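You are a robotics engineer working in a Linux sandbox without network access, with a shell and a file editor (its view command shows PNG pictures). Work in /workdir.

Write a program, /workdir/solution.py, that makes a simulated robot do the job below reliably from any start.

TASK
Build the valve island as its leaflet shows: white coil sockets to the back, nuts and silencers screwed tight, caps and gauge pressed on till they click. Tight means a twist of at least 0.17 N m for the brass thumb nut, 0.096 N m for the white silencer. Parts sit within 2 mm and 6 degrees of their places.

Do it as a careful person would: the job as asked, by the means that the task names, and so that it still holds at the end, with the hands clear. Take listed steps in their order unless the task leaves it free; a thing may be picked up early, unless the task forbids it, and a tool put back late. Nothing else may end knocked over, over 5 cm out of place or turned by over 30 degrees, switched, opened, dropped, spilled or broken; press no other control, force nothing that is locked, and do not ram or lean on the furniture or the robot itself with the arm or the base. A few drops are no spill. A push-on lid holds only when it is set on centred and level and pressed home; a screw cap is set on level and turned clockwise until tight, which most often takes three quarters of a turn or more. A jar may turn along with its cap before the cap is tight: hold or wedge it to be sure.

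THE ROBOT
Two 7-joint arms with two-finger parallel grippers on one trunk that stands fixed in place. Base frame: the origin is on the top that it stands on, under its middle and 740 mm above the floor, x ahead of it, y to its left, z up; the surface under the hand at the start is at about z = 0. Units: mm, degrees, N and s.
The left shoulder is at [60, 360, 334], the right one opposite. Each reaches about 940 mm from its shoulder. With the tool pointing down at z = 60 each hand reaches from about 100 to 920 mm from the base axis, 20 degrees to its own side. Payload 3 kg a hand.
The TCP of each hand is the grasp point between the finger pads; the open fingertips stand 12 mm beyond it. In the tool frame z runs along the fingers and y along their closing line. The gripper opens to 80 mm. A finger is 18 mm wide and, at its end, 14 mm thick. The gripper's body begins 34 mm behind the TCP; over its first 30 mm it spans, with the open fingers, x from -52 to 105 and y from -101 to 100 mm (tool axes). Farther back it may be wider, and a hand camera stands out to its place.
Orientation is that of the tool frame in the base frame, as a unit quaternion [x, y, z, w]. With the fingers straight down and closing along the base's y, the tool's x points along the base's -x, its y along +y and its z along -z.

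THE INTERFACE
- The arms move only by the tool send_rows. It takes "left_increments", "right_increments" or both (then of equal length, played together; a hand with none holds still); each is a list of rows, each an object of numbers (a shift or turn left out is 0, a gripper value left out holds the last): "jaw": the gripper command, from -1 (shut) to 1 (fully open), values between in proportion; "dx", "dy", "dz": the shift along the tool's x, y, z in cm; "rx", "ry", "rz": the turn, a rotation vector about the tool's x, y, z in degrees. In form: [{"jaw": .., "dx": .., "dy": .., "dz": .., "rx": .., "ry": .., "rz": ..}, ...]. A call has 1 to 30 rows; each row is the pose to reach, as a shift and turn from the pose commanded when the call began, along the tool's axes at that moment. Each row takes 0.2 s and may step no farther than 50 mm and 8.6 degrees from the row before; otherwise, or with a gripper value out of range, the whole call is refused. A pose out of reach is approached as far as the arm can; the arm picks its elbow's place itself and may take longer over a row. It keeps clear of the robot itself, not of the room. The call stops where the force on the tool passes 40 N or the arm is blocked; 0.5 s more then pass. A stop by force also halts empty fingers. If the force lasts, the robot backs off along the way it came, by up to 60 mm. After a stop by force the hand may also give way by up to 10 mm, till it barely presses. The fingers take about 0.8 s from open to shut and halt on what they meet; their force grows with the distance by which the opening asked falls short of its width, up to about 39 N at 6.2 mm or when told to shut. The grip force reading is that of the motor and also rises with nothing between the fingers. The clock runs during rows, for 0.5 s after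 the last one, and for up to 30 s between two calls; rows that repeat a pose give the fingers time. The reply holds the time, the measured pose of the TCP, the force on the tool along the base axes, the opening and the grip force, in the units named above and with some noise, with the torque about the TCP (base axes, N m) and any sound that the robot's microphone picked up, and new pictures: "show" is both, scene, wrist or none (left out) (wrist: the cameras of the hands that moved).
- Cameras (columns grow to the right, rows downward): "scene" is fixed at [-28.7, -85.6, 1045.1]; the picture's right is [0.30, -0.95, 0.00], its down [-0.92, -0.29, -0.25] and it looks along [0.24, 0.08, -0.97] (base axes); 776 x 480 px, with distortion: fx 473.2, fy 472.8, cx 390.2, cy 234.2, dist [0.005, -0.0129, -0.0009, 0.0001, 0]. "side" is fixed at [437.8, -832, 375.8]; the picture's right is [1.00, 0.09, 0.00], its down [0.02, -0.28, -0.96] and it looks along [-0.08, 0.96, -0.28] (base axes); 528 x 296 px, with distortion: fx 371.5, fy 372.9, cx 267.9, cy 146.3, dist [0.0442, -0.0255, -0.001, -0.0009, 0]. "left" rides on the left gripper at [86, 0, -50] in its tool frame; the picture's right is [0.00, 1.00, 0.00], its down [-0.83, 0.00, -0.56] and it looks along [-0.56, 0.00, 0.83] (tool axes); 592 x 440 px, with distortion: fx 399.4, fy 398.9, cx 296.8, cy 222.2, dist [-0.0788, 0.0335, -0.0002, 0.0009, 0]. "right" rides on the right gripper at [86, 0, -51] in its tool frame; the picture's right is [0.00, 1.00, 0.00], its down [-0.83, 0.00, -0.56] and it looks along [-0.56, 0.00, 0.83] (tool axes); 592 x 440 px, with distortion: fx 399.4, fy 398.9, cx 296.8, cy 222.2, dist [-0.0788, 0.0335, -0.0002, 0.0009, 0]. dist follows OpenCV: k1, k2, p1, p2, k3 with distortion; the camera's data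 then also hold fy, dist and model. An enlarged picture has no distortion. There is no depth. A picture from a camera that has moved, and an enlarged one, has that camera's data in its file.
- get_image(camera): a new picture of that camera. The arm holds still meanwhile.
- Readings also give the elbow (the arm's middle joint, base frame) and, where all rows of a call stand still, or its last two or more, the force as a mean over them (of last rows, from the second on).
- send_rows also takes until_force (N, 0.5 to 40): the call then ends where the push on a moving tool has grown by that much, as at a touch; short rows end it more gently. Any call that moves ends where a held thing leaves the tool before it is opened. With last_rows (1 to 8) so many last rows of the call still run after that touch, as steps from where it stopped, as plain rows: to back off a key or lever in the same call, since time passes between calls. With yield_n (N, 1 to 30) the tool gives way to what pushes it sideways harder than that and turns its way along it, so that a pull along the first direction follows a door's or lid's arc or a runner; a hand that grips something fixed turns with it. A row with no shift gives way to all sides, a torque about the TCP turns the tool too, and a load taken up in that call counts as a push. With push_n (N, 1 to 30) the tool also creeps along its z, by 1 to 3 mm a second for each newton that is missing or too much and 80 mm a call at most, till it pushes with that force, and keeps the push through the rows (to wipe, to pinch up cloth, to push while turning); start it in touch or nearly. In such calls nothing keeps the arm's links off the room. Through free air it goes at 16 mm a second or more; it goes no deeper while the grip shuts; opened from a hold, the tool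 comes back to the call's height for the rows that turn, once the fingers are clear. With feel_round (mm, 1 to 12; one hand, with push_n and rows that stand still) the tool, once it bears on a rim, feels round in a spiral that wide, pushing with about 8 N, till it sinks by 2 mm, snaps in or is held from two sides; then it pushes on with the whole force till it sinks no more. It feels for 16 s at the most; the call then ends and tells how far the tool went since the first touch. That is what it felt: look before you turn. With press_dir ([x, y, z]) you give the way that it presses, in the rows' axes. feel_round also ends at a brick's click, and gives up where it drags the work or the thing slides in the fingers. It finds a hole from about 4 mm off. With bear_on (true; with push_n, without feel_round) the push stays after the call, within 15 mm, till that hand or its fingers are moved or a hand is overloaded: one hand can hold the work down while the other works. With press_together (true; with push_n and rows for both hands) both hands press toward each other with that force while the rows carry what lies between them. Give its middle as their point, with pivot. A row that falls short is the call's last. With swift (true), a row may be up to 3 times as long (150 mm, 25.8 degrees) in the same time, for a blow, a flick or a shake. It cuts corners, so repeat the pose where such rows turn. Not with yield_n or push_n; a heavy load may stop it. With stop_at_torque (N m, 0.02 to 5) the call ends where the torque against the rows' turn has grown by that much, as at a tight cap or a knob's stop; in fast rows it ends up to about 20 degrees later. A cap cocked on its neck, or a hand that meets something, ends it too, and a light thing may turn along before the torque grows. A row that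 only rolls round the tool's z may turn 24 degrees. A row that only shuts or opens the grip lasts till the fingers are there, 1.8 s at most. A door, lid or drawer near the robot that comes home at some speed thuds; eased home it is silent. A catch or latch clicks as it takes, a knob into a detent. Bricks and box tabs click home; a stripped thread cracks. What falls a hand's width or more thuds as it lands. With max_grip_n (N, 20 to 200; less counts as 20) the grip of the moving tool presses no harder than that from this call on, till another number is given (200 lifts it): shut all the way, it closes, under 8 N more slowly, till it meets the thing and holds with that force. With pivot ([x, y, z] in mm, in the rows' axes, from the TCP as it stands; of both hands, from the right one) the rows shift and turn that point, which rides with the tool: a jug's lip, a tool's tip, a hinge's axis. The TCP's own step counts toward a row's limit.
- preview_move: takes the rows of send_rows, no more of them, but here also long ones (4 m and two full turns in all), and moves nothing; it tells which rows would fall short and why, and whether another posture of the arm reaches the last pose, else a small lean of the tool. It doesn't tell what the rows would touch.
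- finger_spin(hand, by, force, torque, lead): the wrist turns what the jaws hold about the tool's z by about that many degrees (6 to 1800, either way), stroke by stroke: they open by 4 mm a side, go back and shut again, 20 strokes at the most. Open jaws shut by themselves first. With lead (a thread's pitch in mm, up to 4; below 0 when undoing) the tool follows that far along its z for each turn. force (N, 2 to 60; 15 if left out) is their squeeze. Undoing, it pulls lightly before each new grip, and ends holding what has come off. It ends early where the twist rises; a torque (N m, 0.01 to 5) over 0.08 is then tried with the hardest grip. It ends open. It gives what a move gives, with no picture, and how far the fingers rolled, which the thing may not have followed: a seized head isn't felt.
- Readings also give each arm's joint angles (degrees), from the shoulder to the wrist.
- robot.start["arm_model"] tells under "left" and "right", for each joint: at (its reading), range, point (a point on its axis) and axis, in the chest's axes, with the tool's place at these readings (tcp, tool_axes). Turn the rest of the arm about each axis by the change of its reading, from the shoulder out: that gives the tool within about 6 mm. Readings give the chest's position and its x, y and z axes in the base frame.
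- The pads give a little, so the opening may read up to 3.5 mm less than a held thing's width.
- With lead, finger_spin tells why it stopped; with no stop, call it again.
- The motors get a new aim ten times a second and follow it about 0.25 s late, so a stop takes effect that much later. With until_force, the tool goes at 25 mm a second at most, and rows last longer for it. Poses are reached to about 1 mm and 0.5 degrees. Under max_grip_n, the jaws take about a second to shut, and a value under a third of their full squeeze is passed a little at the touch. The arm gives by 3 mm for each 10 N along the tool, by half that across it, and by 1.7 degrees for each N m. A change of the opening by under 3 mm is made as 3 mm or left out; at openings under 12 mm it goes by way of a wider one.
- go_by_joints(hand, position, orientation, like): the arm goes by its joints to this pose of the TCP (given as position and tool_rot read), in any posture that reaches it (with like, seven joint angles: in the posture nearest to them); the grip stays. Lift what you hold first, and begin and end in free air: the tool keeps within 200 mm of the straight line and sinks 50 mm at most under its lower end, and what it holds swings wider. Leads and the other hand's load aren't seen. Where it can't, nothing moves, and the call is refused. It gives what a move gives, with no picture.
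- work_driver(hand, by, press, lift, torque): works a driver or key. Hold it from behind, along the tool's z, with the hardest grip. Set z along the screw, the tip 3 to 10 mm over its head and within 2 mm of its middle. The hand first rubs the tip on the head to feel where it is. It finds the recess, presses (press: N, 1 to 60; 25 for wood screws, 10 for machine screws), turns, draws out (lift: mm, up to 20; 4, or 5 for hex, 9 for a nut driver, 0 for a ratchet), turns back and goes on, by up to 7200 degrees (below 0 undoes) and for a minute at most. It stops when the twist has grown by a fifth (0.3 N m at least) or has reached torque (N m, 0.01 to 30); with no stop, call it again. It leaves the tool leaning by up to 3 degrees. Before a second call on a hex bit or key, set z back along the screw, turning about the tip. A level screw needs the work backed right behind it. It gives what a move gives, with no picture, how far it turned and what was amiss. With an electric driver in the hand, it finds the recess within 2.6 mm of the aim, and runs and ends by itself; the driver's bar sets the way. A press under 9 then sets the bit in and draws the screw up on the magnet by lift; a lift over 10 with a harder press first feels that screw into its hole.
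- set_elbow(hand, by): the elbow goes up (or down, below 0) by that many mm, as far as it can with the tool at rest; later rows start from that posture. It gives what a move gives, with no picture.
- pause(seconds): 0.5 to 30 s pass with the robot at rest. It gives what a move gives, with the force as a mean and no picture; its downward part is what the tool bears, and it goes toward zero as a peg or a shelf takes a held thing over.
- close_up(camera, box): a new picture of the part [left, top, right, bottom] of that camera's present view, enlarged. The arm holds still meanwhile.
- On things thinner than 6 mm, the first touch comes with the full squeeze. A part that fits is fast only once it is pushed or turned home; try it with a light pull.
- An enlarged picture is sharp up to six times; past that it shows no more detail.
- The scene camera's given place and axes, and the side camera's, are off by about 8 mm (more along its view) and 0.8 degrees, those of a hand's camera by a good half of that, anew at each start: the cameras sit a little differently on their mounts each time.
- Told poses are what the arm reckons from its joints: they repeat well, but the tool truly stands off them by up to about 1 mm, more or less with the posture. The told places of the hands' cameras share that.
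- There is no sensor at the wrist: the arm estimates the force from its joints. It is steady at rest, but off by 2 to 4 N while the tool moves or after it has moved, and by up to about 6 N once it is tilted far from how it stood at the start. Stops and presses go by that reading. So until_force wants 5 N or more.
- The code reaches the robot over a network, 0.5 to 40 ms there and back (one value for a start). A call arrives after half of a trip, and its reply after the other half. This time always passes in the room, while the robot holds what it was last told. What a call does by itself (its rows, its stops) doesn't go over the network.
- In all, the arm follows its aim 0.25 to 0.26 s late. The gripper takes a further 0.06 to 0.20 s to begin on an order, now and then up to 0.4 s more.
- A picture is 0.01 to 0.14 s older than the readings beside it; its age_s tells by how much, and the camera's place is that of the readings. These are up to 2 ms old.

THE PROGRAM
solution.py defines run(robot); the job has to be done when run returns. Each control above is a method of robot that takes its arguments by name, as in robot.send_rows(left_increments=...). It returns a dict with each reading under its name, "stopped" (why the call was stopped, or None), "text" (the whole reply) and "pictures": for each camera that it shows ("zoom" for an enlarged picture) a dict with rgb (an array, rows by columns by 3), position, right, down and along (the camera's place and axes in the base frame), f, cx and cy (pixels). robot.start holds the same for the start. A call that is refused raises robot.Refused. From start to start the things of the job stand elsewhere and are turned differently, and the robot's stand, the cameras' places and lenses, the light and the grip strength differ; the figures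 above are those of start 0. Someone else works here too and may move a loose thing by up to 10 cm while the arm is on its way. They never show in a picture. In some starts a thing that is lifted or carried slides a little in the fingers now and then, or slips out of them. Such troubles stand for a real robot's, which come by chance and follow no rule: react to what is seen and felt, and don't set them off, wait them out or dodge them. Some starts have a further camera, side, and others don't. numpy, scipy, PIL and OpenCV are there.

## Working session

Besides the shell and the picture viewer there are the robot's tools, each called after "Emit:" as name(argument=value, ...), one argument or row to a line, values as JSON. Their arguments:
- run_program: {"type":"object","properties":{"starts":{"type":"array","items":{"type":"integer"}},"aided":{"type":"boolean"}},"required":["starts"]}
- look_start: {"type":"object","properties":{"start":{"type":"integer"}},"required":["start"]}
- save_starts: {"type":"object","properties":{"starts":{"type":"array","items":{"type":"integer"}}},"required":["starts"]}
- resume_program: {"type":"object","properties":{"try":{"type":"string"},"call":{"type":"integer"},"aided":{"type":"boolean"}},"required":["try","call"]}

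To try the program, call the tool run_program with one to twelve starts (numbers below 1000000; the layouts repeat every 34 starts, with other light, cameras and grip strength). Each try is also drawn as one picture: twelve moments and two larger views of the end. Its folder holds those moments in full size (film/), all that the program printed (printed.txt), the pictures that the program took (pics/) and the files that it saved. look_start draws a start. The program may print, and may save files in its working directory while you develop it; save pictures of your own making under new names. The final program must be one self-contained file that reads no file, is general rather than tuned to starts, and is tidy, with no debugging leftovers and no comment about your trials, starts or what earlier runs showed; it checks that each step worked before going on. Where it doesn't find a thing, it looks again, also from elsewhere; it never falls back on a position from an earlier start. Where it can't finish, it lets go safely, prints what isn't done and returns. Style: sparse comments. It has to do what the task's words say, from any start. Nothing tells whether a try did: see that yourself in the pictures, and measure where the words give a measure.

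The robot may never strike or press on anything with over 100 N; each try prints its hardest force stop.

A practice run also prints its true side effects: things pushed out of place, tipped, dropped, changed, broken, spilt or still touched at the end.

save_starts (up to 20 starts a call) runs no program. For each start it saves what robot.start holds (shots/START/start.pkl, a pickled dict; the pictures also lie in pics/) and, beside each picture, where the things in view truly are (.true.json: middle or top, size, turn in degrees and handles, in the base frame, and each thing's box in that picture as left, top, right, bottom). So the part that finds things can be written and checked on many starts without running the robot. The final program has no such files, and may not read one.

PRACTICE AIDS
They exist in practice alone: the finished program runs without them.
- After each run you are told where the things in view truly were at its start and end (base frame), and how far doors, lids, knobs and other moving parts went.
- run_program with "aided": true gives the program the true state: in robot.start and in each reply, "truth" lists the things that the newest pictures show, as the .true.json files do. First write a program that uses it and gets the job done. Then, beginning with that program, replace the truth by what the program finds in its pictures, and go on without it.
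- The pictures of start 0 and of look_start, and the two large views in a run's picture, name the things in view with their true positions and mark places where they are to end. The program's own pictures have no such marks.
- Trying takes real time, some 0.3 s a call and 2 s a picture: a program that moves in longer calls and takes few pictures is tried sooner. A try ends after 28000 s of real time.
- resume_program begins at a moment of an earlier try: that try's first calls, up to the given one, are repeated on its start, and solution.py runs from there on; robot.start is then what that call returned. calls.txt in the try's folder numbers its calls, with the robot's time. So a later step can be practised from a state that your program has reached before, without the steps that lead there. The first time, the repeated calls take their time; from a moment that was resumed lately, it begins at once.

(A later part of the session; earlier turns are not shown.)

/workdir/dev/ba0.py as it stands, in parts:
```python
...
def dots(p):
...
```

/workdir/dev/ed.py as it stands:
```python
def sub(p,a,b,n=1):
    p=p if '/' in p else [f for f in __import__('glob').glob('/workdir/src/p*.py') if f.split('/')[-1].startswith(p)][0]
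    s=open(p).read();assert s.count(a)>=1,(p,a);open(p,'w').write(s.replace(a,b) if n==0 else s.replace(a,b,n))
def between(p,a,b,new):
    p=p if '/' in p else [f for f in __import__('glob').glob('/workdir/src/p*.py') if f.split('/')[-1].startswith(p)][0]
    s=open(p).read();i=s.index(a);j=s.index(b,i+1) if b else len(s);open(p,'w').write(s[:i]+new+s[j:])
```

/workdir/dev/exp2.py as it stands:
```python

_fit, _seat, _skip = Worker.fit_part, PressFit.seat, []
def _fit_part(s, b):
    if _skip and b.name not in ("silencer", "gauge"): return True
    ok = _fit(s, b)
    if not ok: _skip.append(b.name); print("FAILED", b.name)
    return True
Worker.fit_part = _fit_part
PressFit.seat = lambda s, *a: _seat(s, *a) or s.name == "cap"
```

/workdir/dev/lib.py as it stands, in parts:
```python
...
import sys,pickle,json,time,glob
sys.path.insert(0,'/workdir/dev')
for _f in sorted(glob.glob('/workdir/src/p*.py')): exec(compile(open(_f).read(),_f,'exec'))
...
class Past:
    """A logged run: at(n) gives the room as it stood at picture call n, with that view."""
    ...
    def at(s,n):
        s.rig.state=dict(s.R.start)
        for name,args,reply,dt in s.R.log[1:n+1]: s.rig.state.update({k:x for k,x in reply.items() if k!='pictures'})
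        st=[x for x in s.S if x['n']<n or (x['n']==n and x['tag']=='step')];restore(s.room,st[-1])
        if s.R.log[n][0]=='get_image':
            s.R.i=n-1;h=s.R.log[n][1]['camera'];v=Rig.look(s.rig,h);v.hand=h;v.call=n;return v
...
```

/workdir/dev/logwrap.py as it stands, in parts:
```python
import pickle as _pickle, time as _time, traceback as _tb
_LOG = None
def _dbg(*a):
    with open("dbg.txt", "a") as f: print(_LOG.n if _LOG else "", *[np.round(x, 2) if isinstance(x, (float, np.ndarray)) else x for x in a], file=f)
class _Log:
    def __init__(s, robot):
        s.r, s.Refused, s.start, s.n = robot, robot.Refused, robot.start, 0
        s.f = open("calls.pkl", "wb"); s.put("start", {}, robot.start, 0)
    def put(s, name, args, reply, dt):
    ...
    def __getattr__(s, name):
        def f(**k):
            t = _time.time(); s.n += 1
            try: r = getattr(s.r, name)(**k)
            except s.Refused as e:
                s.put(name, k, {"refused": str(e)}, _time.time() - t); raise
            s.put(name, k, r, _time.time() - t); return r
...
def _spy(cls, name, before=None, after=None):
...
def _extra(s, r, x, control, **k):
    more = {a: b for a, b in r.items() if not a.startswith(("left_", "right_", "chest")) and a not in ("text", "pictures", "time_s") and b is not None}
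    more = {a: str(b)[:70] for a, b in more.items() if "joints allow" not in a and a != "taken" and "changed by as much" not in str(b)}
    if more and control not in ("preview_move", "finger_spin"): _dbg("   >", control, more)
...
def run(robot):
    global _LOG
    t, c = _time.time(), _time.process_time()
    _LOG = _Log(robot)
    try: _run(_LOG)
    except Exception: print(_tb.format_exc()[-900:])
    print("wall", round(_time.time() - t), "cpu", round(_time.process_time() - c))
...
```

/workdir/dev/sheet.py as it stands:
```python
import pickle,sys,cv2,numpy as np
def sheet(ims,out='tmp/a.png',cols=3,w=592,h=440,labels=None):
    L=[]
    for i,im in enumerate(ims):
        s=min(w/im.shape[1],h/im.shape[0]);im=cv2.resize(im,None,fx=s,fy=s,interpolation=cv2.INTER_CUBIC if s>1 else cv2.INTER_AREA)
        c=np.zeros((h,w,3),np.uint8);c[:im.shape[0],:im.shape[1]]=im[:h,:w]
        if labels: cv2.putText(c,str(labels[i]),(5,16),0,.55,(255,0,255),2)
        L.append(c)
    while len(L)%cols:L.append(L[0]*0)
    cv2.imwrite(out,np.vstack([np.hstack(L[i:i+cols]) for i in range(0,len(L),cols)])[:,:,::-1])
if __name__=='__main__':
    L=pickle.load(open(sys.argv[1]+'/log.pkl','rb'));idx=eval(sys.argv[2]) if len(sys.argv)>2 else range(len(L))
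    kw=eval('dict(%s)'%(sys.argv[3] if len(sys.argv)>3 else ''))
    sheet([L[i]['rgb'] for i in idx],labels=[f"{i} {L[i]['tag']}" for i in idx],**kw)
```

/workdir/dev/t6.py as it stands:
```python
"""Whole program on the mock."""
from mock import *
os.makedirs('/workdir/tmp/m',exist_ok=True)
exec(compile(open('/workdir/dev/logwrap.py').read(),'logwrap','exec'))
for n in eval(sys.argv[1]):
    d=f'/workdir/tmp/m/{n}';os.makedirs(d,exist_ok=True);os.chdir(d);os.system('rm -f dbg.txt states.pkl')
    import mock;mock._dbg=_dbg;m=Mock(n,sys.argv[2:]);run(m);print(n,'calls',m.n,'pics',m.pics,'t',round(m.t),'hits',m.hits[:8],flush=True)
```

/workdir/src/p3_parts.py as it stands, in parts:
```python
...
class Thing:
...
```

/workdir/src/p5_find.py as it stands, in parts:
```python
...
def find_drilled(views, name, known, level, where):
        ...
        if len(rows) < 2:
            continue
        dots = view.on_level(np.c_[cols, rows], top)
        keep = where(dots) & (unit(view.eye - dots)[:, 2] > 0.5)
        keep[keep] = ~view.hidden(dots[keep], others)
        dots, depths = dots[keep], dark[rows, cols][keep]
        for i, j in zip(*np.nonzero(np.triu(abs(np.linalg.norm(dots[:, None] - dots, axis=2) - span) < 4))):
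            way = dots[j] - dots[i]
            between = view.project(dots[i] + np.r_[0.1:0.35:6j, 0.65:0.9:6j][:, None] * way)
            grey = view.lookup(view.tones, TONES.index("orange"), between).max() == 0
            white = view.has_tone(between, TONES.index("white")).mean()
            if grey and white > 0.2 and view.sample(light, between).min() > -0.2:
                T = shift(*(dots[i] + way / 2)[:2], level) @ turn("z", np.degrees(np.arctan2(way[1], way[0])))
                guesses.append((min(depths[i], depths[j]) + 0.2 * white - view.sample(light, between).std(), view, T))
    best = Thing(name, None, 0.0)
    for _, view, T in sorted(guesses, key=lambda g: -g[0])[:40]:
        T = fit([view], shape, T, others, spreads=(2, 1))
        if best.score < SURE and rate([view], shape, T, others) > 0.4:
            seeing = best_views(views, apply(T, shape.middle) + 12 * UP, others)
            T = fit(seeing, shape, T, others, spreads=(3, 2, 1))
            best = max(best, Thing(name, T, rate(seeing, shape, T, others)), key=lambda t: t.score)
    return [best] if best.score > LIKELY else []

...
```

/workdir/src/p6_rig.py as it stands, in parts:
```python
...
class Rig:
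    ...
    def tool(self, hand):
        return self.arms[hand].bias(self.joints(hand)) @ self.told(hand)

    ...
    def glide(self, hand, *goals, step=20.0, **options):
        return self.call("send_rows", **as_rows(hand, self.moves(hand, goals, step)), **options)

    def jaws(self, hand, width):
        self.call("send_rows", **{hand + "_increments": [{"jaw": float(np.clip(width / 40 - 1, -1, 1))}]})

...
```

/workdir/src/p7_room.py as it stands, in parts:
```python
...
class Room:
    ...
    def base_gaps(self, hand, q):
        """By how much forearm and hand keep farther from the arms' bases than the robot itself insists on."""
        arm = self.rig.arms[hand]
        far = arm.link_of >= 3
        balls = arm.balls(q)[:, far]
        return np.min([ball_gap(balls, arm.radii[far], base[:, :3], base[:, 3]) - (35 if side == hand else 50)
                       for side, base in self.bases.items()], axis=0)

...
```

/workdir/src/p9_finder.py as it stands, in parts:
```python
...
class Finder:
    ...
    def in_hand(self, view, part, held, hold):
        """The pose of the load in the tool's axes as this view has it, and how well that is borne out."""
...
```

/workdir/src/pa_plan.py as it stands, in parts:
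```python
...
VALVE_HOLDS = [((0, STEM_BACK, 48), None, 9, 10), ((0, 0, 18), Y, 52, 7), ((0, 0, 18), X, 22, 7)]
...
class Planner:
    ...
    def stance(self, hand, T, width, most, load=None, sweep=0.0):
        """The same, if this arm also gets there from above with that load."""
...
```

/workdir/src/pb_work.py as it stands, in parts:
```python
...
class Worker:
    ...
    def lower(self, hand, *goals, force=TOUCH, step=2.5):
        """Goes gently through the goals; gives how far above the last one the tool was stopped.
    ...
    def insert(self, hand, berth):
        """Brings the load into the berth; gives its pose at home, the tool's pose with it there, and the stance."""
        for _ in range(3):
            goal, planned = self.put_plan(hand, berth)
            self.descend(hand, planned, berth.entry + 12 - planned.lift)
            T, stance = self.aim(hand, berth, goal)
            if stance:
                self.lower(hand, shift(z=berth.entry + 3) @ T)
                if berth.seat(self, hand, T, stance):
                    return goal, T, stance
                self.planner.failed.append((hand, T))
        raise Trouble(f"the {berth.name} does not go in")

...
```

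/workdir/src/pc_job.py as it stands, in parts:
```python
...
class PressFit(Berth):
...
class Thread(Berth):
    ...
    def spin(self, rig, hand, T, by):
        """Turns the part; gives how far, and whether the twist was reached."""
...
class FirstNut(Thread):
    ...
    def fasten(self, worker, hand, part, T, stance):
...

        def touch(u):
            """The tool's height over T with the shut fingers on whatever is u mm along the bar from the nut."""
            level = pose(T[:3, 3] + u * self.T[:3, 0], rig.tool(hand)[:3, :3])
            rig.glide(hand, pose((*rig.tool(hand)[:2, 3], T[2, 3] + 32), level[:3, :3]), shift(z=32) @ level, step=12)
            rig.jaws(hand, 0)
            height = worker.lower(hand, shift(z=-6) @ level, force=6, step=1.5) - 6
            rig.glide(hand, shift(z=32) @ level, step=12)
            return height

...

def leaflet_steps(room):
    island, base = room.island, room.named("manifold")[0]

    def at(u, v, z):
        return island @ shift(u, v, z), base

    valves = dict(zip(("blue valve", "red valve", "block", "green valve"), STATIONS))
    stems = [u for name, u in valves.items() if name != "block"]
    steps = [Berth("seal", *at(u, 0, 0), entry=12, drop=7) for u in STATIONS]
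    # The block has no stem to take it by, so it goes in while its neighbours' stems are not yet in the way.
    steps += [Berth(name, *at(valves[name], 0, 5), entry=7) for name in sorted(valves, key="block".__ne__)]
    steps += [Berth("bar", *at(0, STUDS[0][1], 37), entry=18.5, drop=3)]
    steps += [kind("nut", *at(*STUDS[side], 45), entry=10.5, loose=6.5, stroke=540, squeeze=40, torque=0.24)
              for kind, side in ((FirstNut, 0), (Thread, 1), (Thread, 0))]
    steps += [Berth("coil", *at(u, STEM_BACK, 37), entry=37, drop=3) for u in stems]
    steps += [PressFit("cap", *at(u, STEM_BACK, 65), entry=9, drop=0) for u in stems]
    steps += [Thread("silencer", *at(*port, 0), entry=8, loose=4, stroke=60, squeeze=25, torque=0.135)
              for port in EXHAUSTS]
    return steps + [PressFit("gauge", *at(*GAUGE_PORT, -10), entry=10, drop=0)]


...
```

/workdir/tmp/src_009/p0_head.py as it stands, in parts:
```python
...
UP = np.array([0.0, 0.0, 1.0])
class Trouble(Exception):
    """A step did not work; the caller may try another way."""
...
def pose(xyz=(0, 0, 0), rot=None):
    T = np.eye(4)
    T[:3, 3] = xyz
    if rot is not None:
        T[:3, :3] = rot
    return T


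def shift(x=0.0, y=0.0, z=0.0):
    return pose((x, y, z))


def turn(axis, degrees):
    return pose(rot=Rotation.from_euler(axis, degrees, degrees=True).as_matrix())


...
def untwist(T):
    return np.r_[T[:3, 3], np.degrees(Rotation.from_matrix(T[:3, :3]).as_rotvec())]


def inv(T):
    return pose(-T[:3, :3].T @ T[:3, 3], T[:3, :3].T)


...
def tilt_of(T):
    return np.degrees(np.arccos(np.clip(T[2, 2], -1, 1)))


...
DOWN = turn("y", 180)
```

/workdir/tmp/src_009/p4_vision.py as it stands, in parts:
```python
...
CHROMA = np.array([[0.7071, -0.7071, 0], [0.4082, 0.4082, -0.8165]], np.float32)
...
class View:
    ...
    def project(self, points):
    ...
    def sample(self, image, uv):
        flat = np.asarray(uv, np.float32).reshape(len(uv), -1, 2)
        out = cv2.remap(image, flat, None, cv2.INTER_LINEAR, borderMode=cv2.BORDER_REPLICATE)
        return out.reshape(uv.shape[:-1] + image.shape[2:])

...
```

```bash
cd /workdir; cat > /tmp/e3.py <<'E'
import sys;sys.path.insert(0,'/workdir/dev')
from ed import *
between('p5','            between = view.project(dots[i]','    best = Thing(name, None','''            between = view.project(dots[i] + np.r_[0.1:0.35:6j, 0.65:0.9:6j][:, None] * way)
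            between = view.sample(view.colours, between)
            if between.mean(1).min() > -0.2 and np.linalg.norm(between @ CHROMA.T, axis=1).max() < 0.35:
                T = shift(*(dots[i] + way / 2)[:2], level) @ turn("z", np.degrees(np.arctan2(way[1], way[0])))
                guesses.append((min(depths[i], depths[j]) - 0.6 * between.mean(1).std(), view, T))
''')
sub('pb','                    return goal, T, stance\n','                    return goal, shift(*(self.rig.tool(hand) - T)[:2, 3]) @ T, stance\n')
between('pc','        def touch(u):','def leaflet_steps(','''        def at(height, u=0.0):
            return pose(T[:3, 3] + height * UP + u * self.T[:3, 0], rig.tool(hand)[:3, :3])

        def touch(u):
            rig.glide(hand, at(32, u), step=12)
            height = worker.lower(hand, at(-6, u), force=6, step=1.5)
            rig.glide(hand, at(32, u), step=12)
            return height

        gap = 0.0 if part.attached else min((rig.tool(hand) - T)[2, 3], self.loose + 0.5) - 1.5
        part.attached = True
        for _ in range(5):
            by = 360 * (gap - 0.5) / self.pitch
            while by > 30:
                rolled, tight = self.spin(rig, hand, T, min(by, self.stroke))
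                by = 0 if tight else by - max(rolled, 30)
            rig.jaws(hand, stance.opening)
            rig.glide(hand, at(32), step=12)
            rig.jaws(hand, 0)
            bar = touch(54) if bar is None else bar
            gap = touch(0) - bar - part.shape.corners[:, 2].max()
            if gap < 1.1:
                return
            rig.jaws(hand, stance.opening)
            worker.lower(hand, at(gap), step=5)
        raise Trouble("the nut does not go down its stud")


''')
L='/workdir/dev/logwrap.py'
sub(L,'''            t = _time.time(); s.n += 1
''','''            t = _time.time(); s.n += 1
            if t - s.t0 > _CAP: raise _Late()
''')
sub(L,'''robot.Refused, robot.start, 0
''','''robot.Refused, robot.start, 0; s.t0 = _time.time()
''')
sub(L,'_LOG = None\n','_LOG, _CAP = None, 3900\nclass _Late(BaseException): pass\n')
sub(L,'''    except Exception: print(''','''    except _Late: print("WALL CAP")
    except Exception: print(''')
sub(L,'''if "joints allow" not in a and''','''if "joints allow" not in a and "head pan" not in a and "so far" not in a and''')
open(L,'a').write('''_spy(Room, "allows", None, lambda s, r, x, h, T: r or _dbg("  denied", h, T[:3, 3].round(), round(tilt_of(T @ DOWN))))
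_spy(Room, "hop", None, lambda s, r, x, h, T, q: r or _dbg("  declined", h, T[:3, 3].round(), q.round(), s.base_gaps(h, q).round()))
''')
open('/workdir/dev/exp2.py','w').write('''
_fit, _seat, _bad = Worker.fit_part, PressFit.seat, []
def _fit_part(s, b):
    names = {x.name for x in _bad}
    under = any(np.linalg.norm((x.T - b.T)[:2, 3]) < 15 for x in _bad if x.name != "bar")
    if under or (b.name in ("bar", "nut") and names - {"nut"}): _bad.append(b); return True
    if not _fit(s, b): _bad.append(b); print("FAILED", b.name)
    return True
Worker.fit_part = _fit_part
PressFit.seat = lambda s, *a: _seat(s, *a) or s.name == "cap"
''')
E
python3 /tmp/e3.py; cd dev; sed -i '/^for view in vs:/,$d' t35.py; timeout 300 python3 -u t35.py; cat > t41.py <<'E'
from lib import *
for run,n in (('009_start2',222),('009_start9',221),('009_start9',239)):
    P=Past(run);v=P.at(n);part,held=P.room.loads[v.hand];t=time.time()
    h,sc=P.F.in_hand(v,part,held,VALVE_HOLDS[0]);print(run,untwist(inv(held)@h),sc,round(time.time()-t,1))
E
timeout 300 python3 -u t41.py
```

```text
[29, 70, 72, 112]
29 [-1.59 -1.77  0.   -0.    0.    0.48] 0.9474500037816458 1.0 [(np.float64(0.943957494874512), array([396.31, 401.66,  18.  ]))]
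70 [-2.23 -0.4  -0.    0.    0.    0.31] 0.8923694377654156 1.0 [(np.float64(0.8934312899688762), array([397.72, 402.24,  18.  ]))]
72 [-0.66 -0.74 -0.    0.   -0.    0.36] 0.9136855793512031 1.0 [(np.float64(0.9132152016252847), array([397.3, 400.7,  18. ]))]
112 [-0.75 -0.93 -0.   -0.   -0.    0.45] 0.965998018268877 1.0 [(np.float64(0.9657210359329136), array([397.11, 400.79,  18.  ]))]
009_start2 [ 0.  0.  0.  0. -0.  0.] 0.06300773747238023 1.0
009_start9 [  2.23  -1.1  -30.61  -0.6   -1.84  -2.55] 0.7223545688863764 1.3
009_start9 [ -1.31  -0.84 -24.31  -1.47  -0.79  -2.  ] 0.6452161898890872 1.3
```

```bash
cd /workdir/dev; (timeout 560 python3 -u t6.py "[4]" > ../tmp/m4.txt 2>&1 &) ; timeout 560 python3 -u t6.py "[0]" 2>&1 | tail -12; sleep 5; tail -12 ../tmp/m4.txt
```

```text
    self.clear_hands()
    ~~~~~~~~~~~~~~~~^^
  File "/workdir/src/pb_work.py", line 235, in clear_hands
    self.put_back(hand)
    ~~~~~~~~~~~~~^^^^^^
  File "/workdir/src/pb_work.py", line 215, in put_back
    rests = [None] * alike(self.source.T @ held, part.T, 3, 5)
            ~~~~~~~^~~~~~~~~~~~~~~~~~~~~~~~~~~~~~~~~~~~~~~~~~~
TypeError: can't multiply sequence by non-int of type 'numpy.bool'

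wall 84 cpu 83
0 calls 237 pics 45 t 336 hits []
seal: the seal is not home
```

```bash
cd /workdir; wc -l src/*.py dev/logwrap.py dev/exp2.py dev/mock.py dev/t6.py; ps aux | grep -c t6.py
```

```text
    89 src/p0_head.py
   138 src/p1_kin.py
   123 src/p2_shapes.py
   107 src/p3_parts.py
   307 src/p4_vision.py
   240 src/p5_find.py
   115 src/p6_rig.py
   236 src/p7_room.py
   206 src/p8_survey.py
   276 src/p9_finder.py
   340 src/pa_plan.py
   260 src/pb_work.py
   147 src/pc_job.py
    77 dev/logwrap.py
    10 dev/exp2.py
   144 dev/mock.py
     7 dev/t6.py
  2822 total
1
```

```bash
cd /workdir; cat src/pb_work.py
```

```text
# ---------------------------------------------------------------- handling the parts

PECKS = [(0, 0), (1.3, 0), (-1.3, 0), (0, 1.3), (0, -1.3), (2.6, 0), (-2.6, 0), (3.9, 0), (-3.9, 0)]


class Worker:
    def __init__(self, finder):
        self.finder, self.room, self.rig = finder, finder.room, finder.rig
        self.planner, self.hold, self.source = Planner(self.room), None, None

    def rise(self, hand, least=0.0):
        rig, T = self.rig, self.rig.tool(hand)
        boxes = bounds(rig.opening(hand), self.room.loads[hand])
        if apply(T, boxes[:, BOX_CORNERS])[..., 2].min() < self.room.table + 125:
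            start, high, _ = self.room.way_up(hand, rig.joints(hand), T, boxes, max(least, 3))
            rig.glide(hand, shift(z=3) @ T, start, high)

    def lower(self, hand, *goals, force=TOUCH, step=2.5):
        """Goes gently through the goals; gives how far above the last one the tool was stopped.
        As the force is only an estimate, a touch counts once it has come twice in the same place."""
        height = np.inf
        for _ in range(5):
            stopped = self.rig.glide(hand, *goals, step=step, until_force=force)["stopped"] or ""
            T = self.rig.tool(hand)
            before, height = height, (T - goals[-1])[2, 3]
            if "as was asked" not in stopped or before - height < 0.7 or height < 0.3:
                break
            goals = [goal for goal in goals if goal[2, 3] < T[2, 3]]
        return height

    def feel(self, hand, force):
        """Feels round for the way in, and pushes down with that force."""
        down = -self.rig.tool(hand)[2, :3]
        self.rig.call("send_rows", **{hand + "_increments": [{"dz": 0.0}] * 3}, push_n=force, feel_round=4,
                      press_dir=down.tolist())

    def peck(self, hand, T, entry, depth, force):
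        """Lowers the tool to depth over T, and a little aside as long as the load stays on the rim, at entry.
        Gives the height over T at which it has gone in, or None."""
        axes, heights = turn("z", line_yaw(T[:3, 1]))[:3, :3], []

        def dip(x, y):
            at = shift(*axes @ (x, y, 0)) @ T
            if heights:
                top = max(heights) + 3
                self.rig.glide(hand, shift(z=top - heights[-1]) @ self.rig.tool(hand), shift(z=top) @ at, step=4)
            heights.append(self.lower(hand, shift(z=depth) @ at, force=force, step=1.5) + depth)
            self.check_load(hand)

        for x, y in PECKS:
            dip(x, y)
            if heights[-1] < entry - 1.7 or heights[-1] < max(heights) - 2.5:
                return heights[-1]
            if min(heights) > entry + 5:
                return None
        dip(*PECKS[np.argmin(heights) if np.ptp(heights) > 1.5 else 0])
        return heights[-1] if heights[-1] < max(heights) - 2.5 else None

    def go_over(self, hand, stance, height=45.0):
        """Brings the tool to that height over the stance."""
        above = shift(z=height) @ stance.T
        self.room.park(other(hand))
        try:
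            self.room.travel(hand, stance.q_high, stance.high)
            self.check_load(hand)
            if not self.rig.can_glide(hand, above, stance.T):
                raise Trouble("the arm cannot go down there")
        except Trouble:
            self.check_load(hand)
            self.planner.failed += [(hand, stance.T)] * 2
            raise
        return above

    def grips_load(self, hand):
        return -4.5 < self.rig.opening(hand) - self.hold[2] < 2.5

    def check_load(self, hand):
        load = self.room.loads[hand]
        if load and self.rig.opening(hand) < 2.5:
            part, self.room.loads[hand] = load[0], None
            part.T = self.rig.tool(hand) @ load[1]
            self.finder.lost.append(part)
            raise Trouble(f"the {part.name} slipped out of the fingers")

    def grip(self, plan):
        rig, room, hand, part, stance = self.rig, self.room, plan.hand, plan.part, plan.pick
        self.hold, before = plan.hold, part.T
        rig.jaws(hand, stance.opening)
        rig.glide(hand, self.go_over(hand, stance) @ shift(z=-30))
        self.finder.confirm(rig.look(hand), part)
        T = part.T @ inv(before) @ stance.T
        if KINDS[part.name].period == ROUND and abs(before[2, 2]) > 0.97:
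            T = shift(*(part.T - before)[:3, 3]) @ stance.T
        self.planner.need = 0.0
        fresh = self.planner.clearance(T, plan.hold[2], 1.0)
        try:
            if fresh is None:
                raise Trouble(f"no room for the fingers at the {part.name}")
            if fresh.opening != stance.opening:
                rig.jaws(hand, fresh.opening)
            if self.lower(hand, shift(z=40) @ fresh.T, fresh.T) > 2:
                raise Trouble(f"the hand met something at the {part.name}")
            rig.jaws(hand, 0)
            if not self.grips_load(hand):
                rig.jaws(hand, max(fresh.opening, rig.opening(hand) + 6))
                raise Trouble(f"the {part.name} was not gripped")
        except Trouble:
            self.planner.failed.append((hand, T))
            raise
        held = inv(rig.tool(hand)) @ part.T
        held[1, 3] -= apply(held, plan.hold[0])[1]
        room.loads[hand], self.source = (part, held), copy.copy(stance)
        self.source.T, self.source.opening = rig.tool(hand), fresh.opening
        room.replace([part], [])

    def aim(self, hand, berth, goal):
        """Looks at load and berth together; gives the tool's pose with the load at goal, and a stance for it
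        unless the load has shifted too far in the fingers."""
        part, before = self.room.loads[hand]
        view = self.rig.look(hand)
        held, _ = self.finder.in_hand(view, part, before, self.hold)
        self.room.loads[hand] = (part, held)
        T = self.finder.drift(view, berth, [(part.shape, view.tool @ held)]) @ goal @ inv(held)
        for self.planner.need in (0.9, -0.8) if alike(inv(held), inv(before), 9, 12) else ():
            if stance := self.planner.clearance(goal @ inv(held), self.hold[2], berth.drop + 1):
                return T, stance
        return T, None

    def descend(self, hand, stance, height=0.0):
        """Brings the load to that height over the stance, the last part of the way by feel."""
        self.rig.glide(hand, self.go_over(hand, stance, max(45, height + 30)))
        self.lower(hand, shift(z=height) @ stance.T, step=5)
        self.check_load(hand)

    def unload(self, hand, T):
        """From now on the load counts as a thing that lies at T."""
        part = self.room.loads[hand][0]
        part.T, self.room.loads[hand] = T, None
        self.room.replace([], [part])

    def withdraw(self, hand, opening):
        self.rig.jaws(hand, opening)
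        above = shift(z=45) @ self.rig.tool(hand)
        self.rig.glide(hand, above, above @ shift(z=-30), step=12)

    def set_down(self, hand, stance, T):
        self.descend(hand, stance)
        self.unload(hand, T)
        self.withdraw(hand, stance.opening)

    def put_plan(self, hand, berth):
        self.rise(hand, 45)
        self.check_load(hand)
        return self.planner.put_held(hand, self.room.loads[hand][1], self.hold[2], berth)

    def insert(self, hand, berth):
        """Brings the load into the berth; gives its pose at home, the tool's pose with it there, and the stance."""
        for _ in range(3):
            goal, planned = self.put_plan(hand, berth)
            self.descend(hand, planned, berth.entry + 12 - planned.lift)
            T, stance = self.aim(hand, berth, goal)
            if stance:
                self.lower(hand, shift(z=berth.entry + 3) @ T)
                if berth.seat(self, hand, T, stance):
                    return goal, shift(*(self.rig.tool(hand) - T)[:2, 3]) @ T, stance
                self.planner.failed.append((hand, T))
        raise Trouble(f"the {berth.name} does not go in")

    def verify(self, hand, part, berth):
        """Makes sure by eye that the part sits at home."""
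        seen = self.finder.at_berth(self.rig.look(hand), part, berth)
        if seen.score < 0.25:
            self.rise(hand)
            if view := self.finder.close_look(part.centre):
                seen = self.finder.at_berth(view, part, berth)
            if seen.score < 0.25 and not part.attached:
                self.finder.lose(part)
                raise Trouble(f"the {part.name} did not stay in its place")
        off = untwist(inv(part.T) @ seen.T)
        off[2], off[5] = max(off[2], 0), off[5] * (KINDS[part.name].period != ROUND)
        if self.finder.convincing(seen) and (np.linalg.norm(off[:3]) > 1.9 or np.linalg.norm(off[3:]) > 5):
            part.doubts += 1
            if part.doubts < 3:
                part.T = shift(z=off[2]) @ part.T if part.attached else seen.T
                self.room.update()
                raise Trouble(f"the {part.name} is not home")
            print(f"The {part.name} may not be quite home.")
        return off, seen.score

    def move(self, plan):
        hand, part, berth = plan.hand, plan.part, plan.berth
        self.grip(plan)
        if plan.place is plan.pick:
            goal, stance = pose(berth.T[:3, 3], part.T[:3, :3]), self.source
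            T = shift(z=(goal - part.T)[2, 3]) @ stance.T
        elif berth.base is None:
            goal, stance = self.put_plan(hand, berth)
            self.set_down(hand, stance, berth.settled(goal))
            return
        else:
            goal, T, stance = self.insert(hand, berth)
        self.unload(hand, goal)
        part.steady = True
        try:
            berth.fasten(self, hand, part, T, stance)
        finally:
            self.withdraw(hand, stance.opening)
        self.verify(hand, part, berth)

    def put_back(self, hand):
        """Sets the load down where it was taken, or failing that on a free spot, or on whatever is under it."""
        part, held = self.room.loads[hand]
        rests = [None] * alike(self.source.T @ held, part.T, 3, 5)
        rests += [Rest(part.name, spot, round(tilt_of(part.T))) for spot in self.planner.free_spots(part)[:3]]
        for rest in rests:
            try:
                self.rise(hand, 45)
                goal, stance = self.put_plan(hand, rest) if rest else (part.T, self.source)
                self.set_down(hand, stance, rest.settled(goal) if rest else goal)
            except Trouble as trouble:
                print(f"Putting the {part.name} down: {trouble}")
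            if self.room.loads[hand] is None:
                return
        T = self.rig.tool(hand)
        self.lower(hand, shift(z=self.room.table - T[2, 3]) @ T, force=6)
        self.unload(hand, self.rig.tool(hand) @ held)
        self.finder.lose(part)
        self.withdraw(hand, self.hold[2] + 12)

    def clear_hands(self):
        for hand in HANDS:
            if self.room.loads[hand]:
                self.put_back(hand)
            self.rise(hand)

    def fit_part(self, berth):
        """Gets a part of the berth's kind home in it, in as many moves and tries as that takes."""
        for _ in range(14):
            try:
                self.clear_hands()
                self.finder.find_lost()
                parts = self.room.named(berth.name)
                parts = ([t for t in parts if t.attached and berth.has(t)] or [t for t in parts if t.loose]
                         or [self.finder.search(berth.name)])
                if parts[0] is None:
                    print(f"No {berth.name} was found.")
                    return False
                plan = self.planner.next_move(parts, berth)
                if plan is None:
                    print(f"The hands cannot get at the {berth.name}.")
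                    return False
                self.move(plan)
                if plan.berth is berth:
                    plan.part.fitted = True
                    return True
            except Trouble as trouble:
                print(f"{berth.name}: {trouble}")
        return False
```

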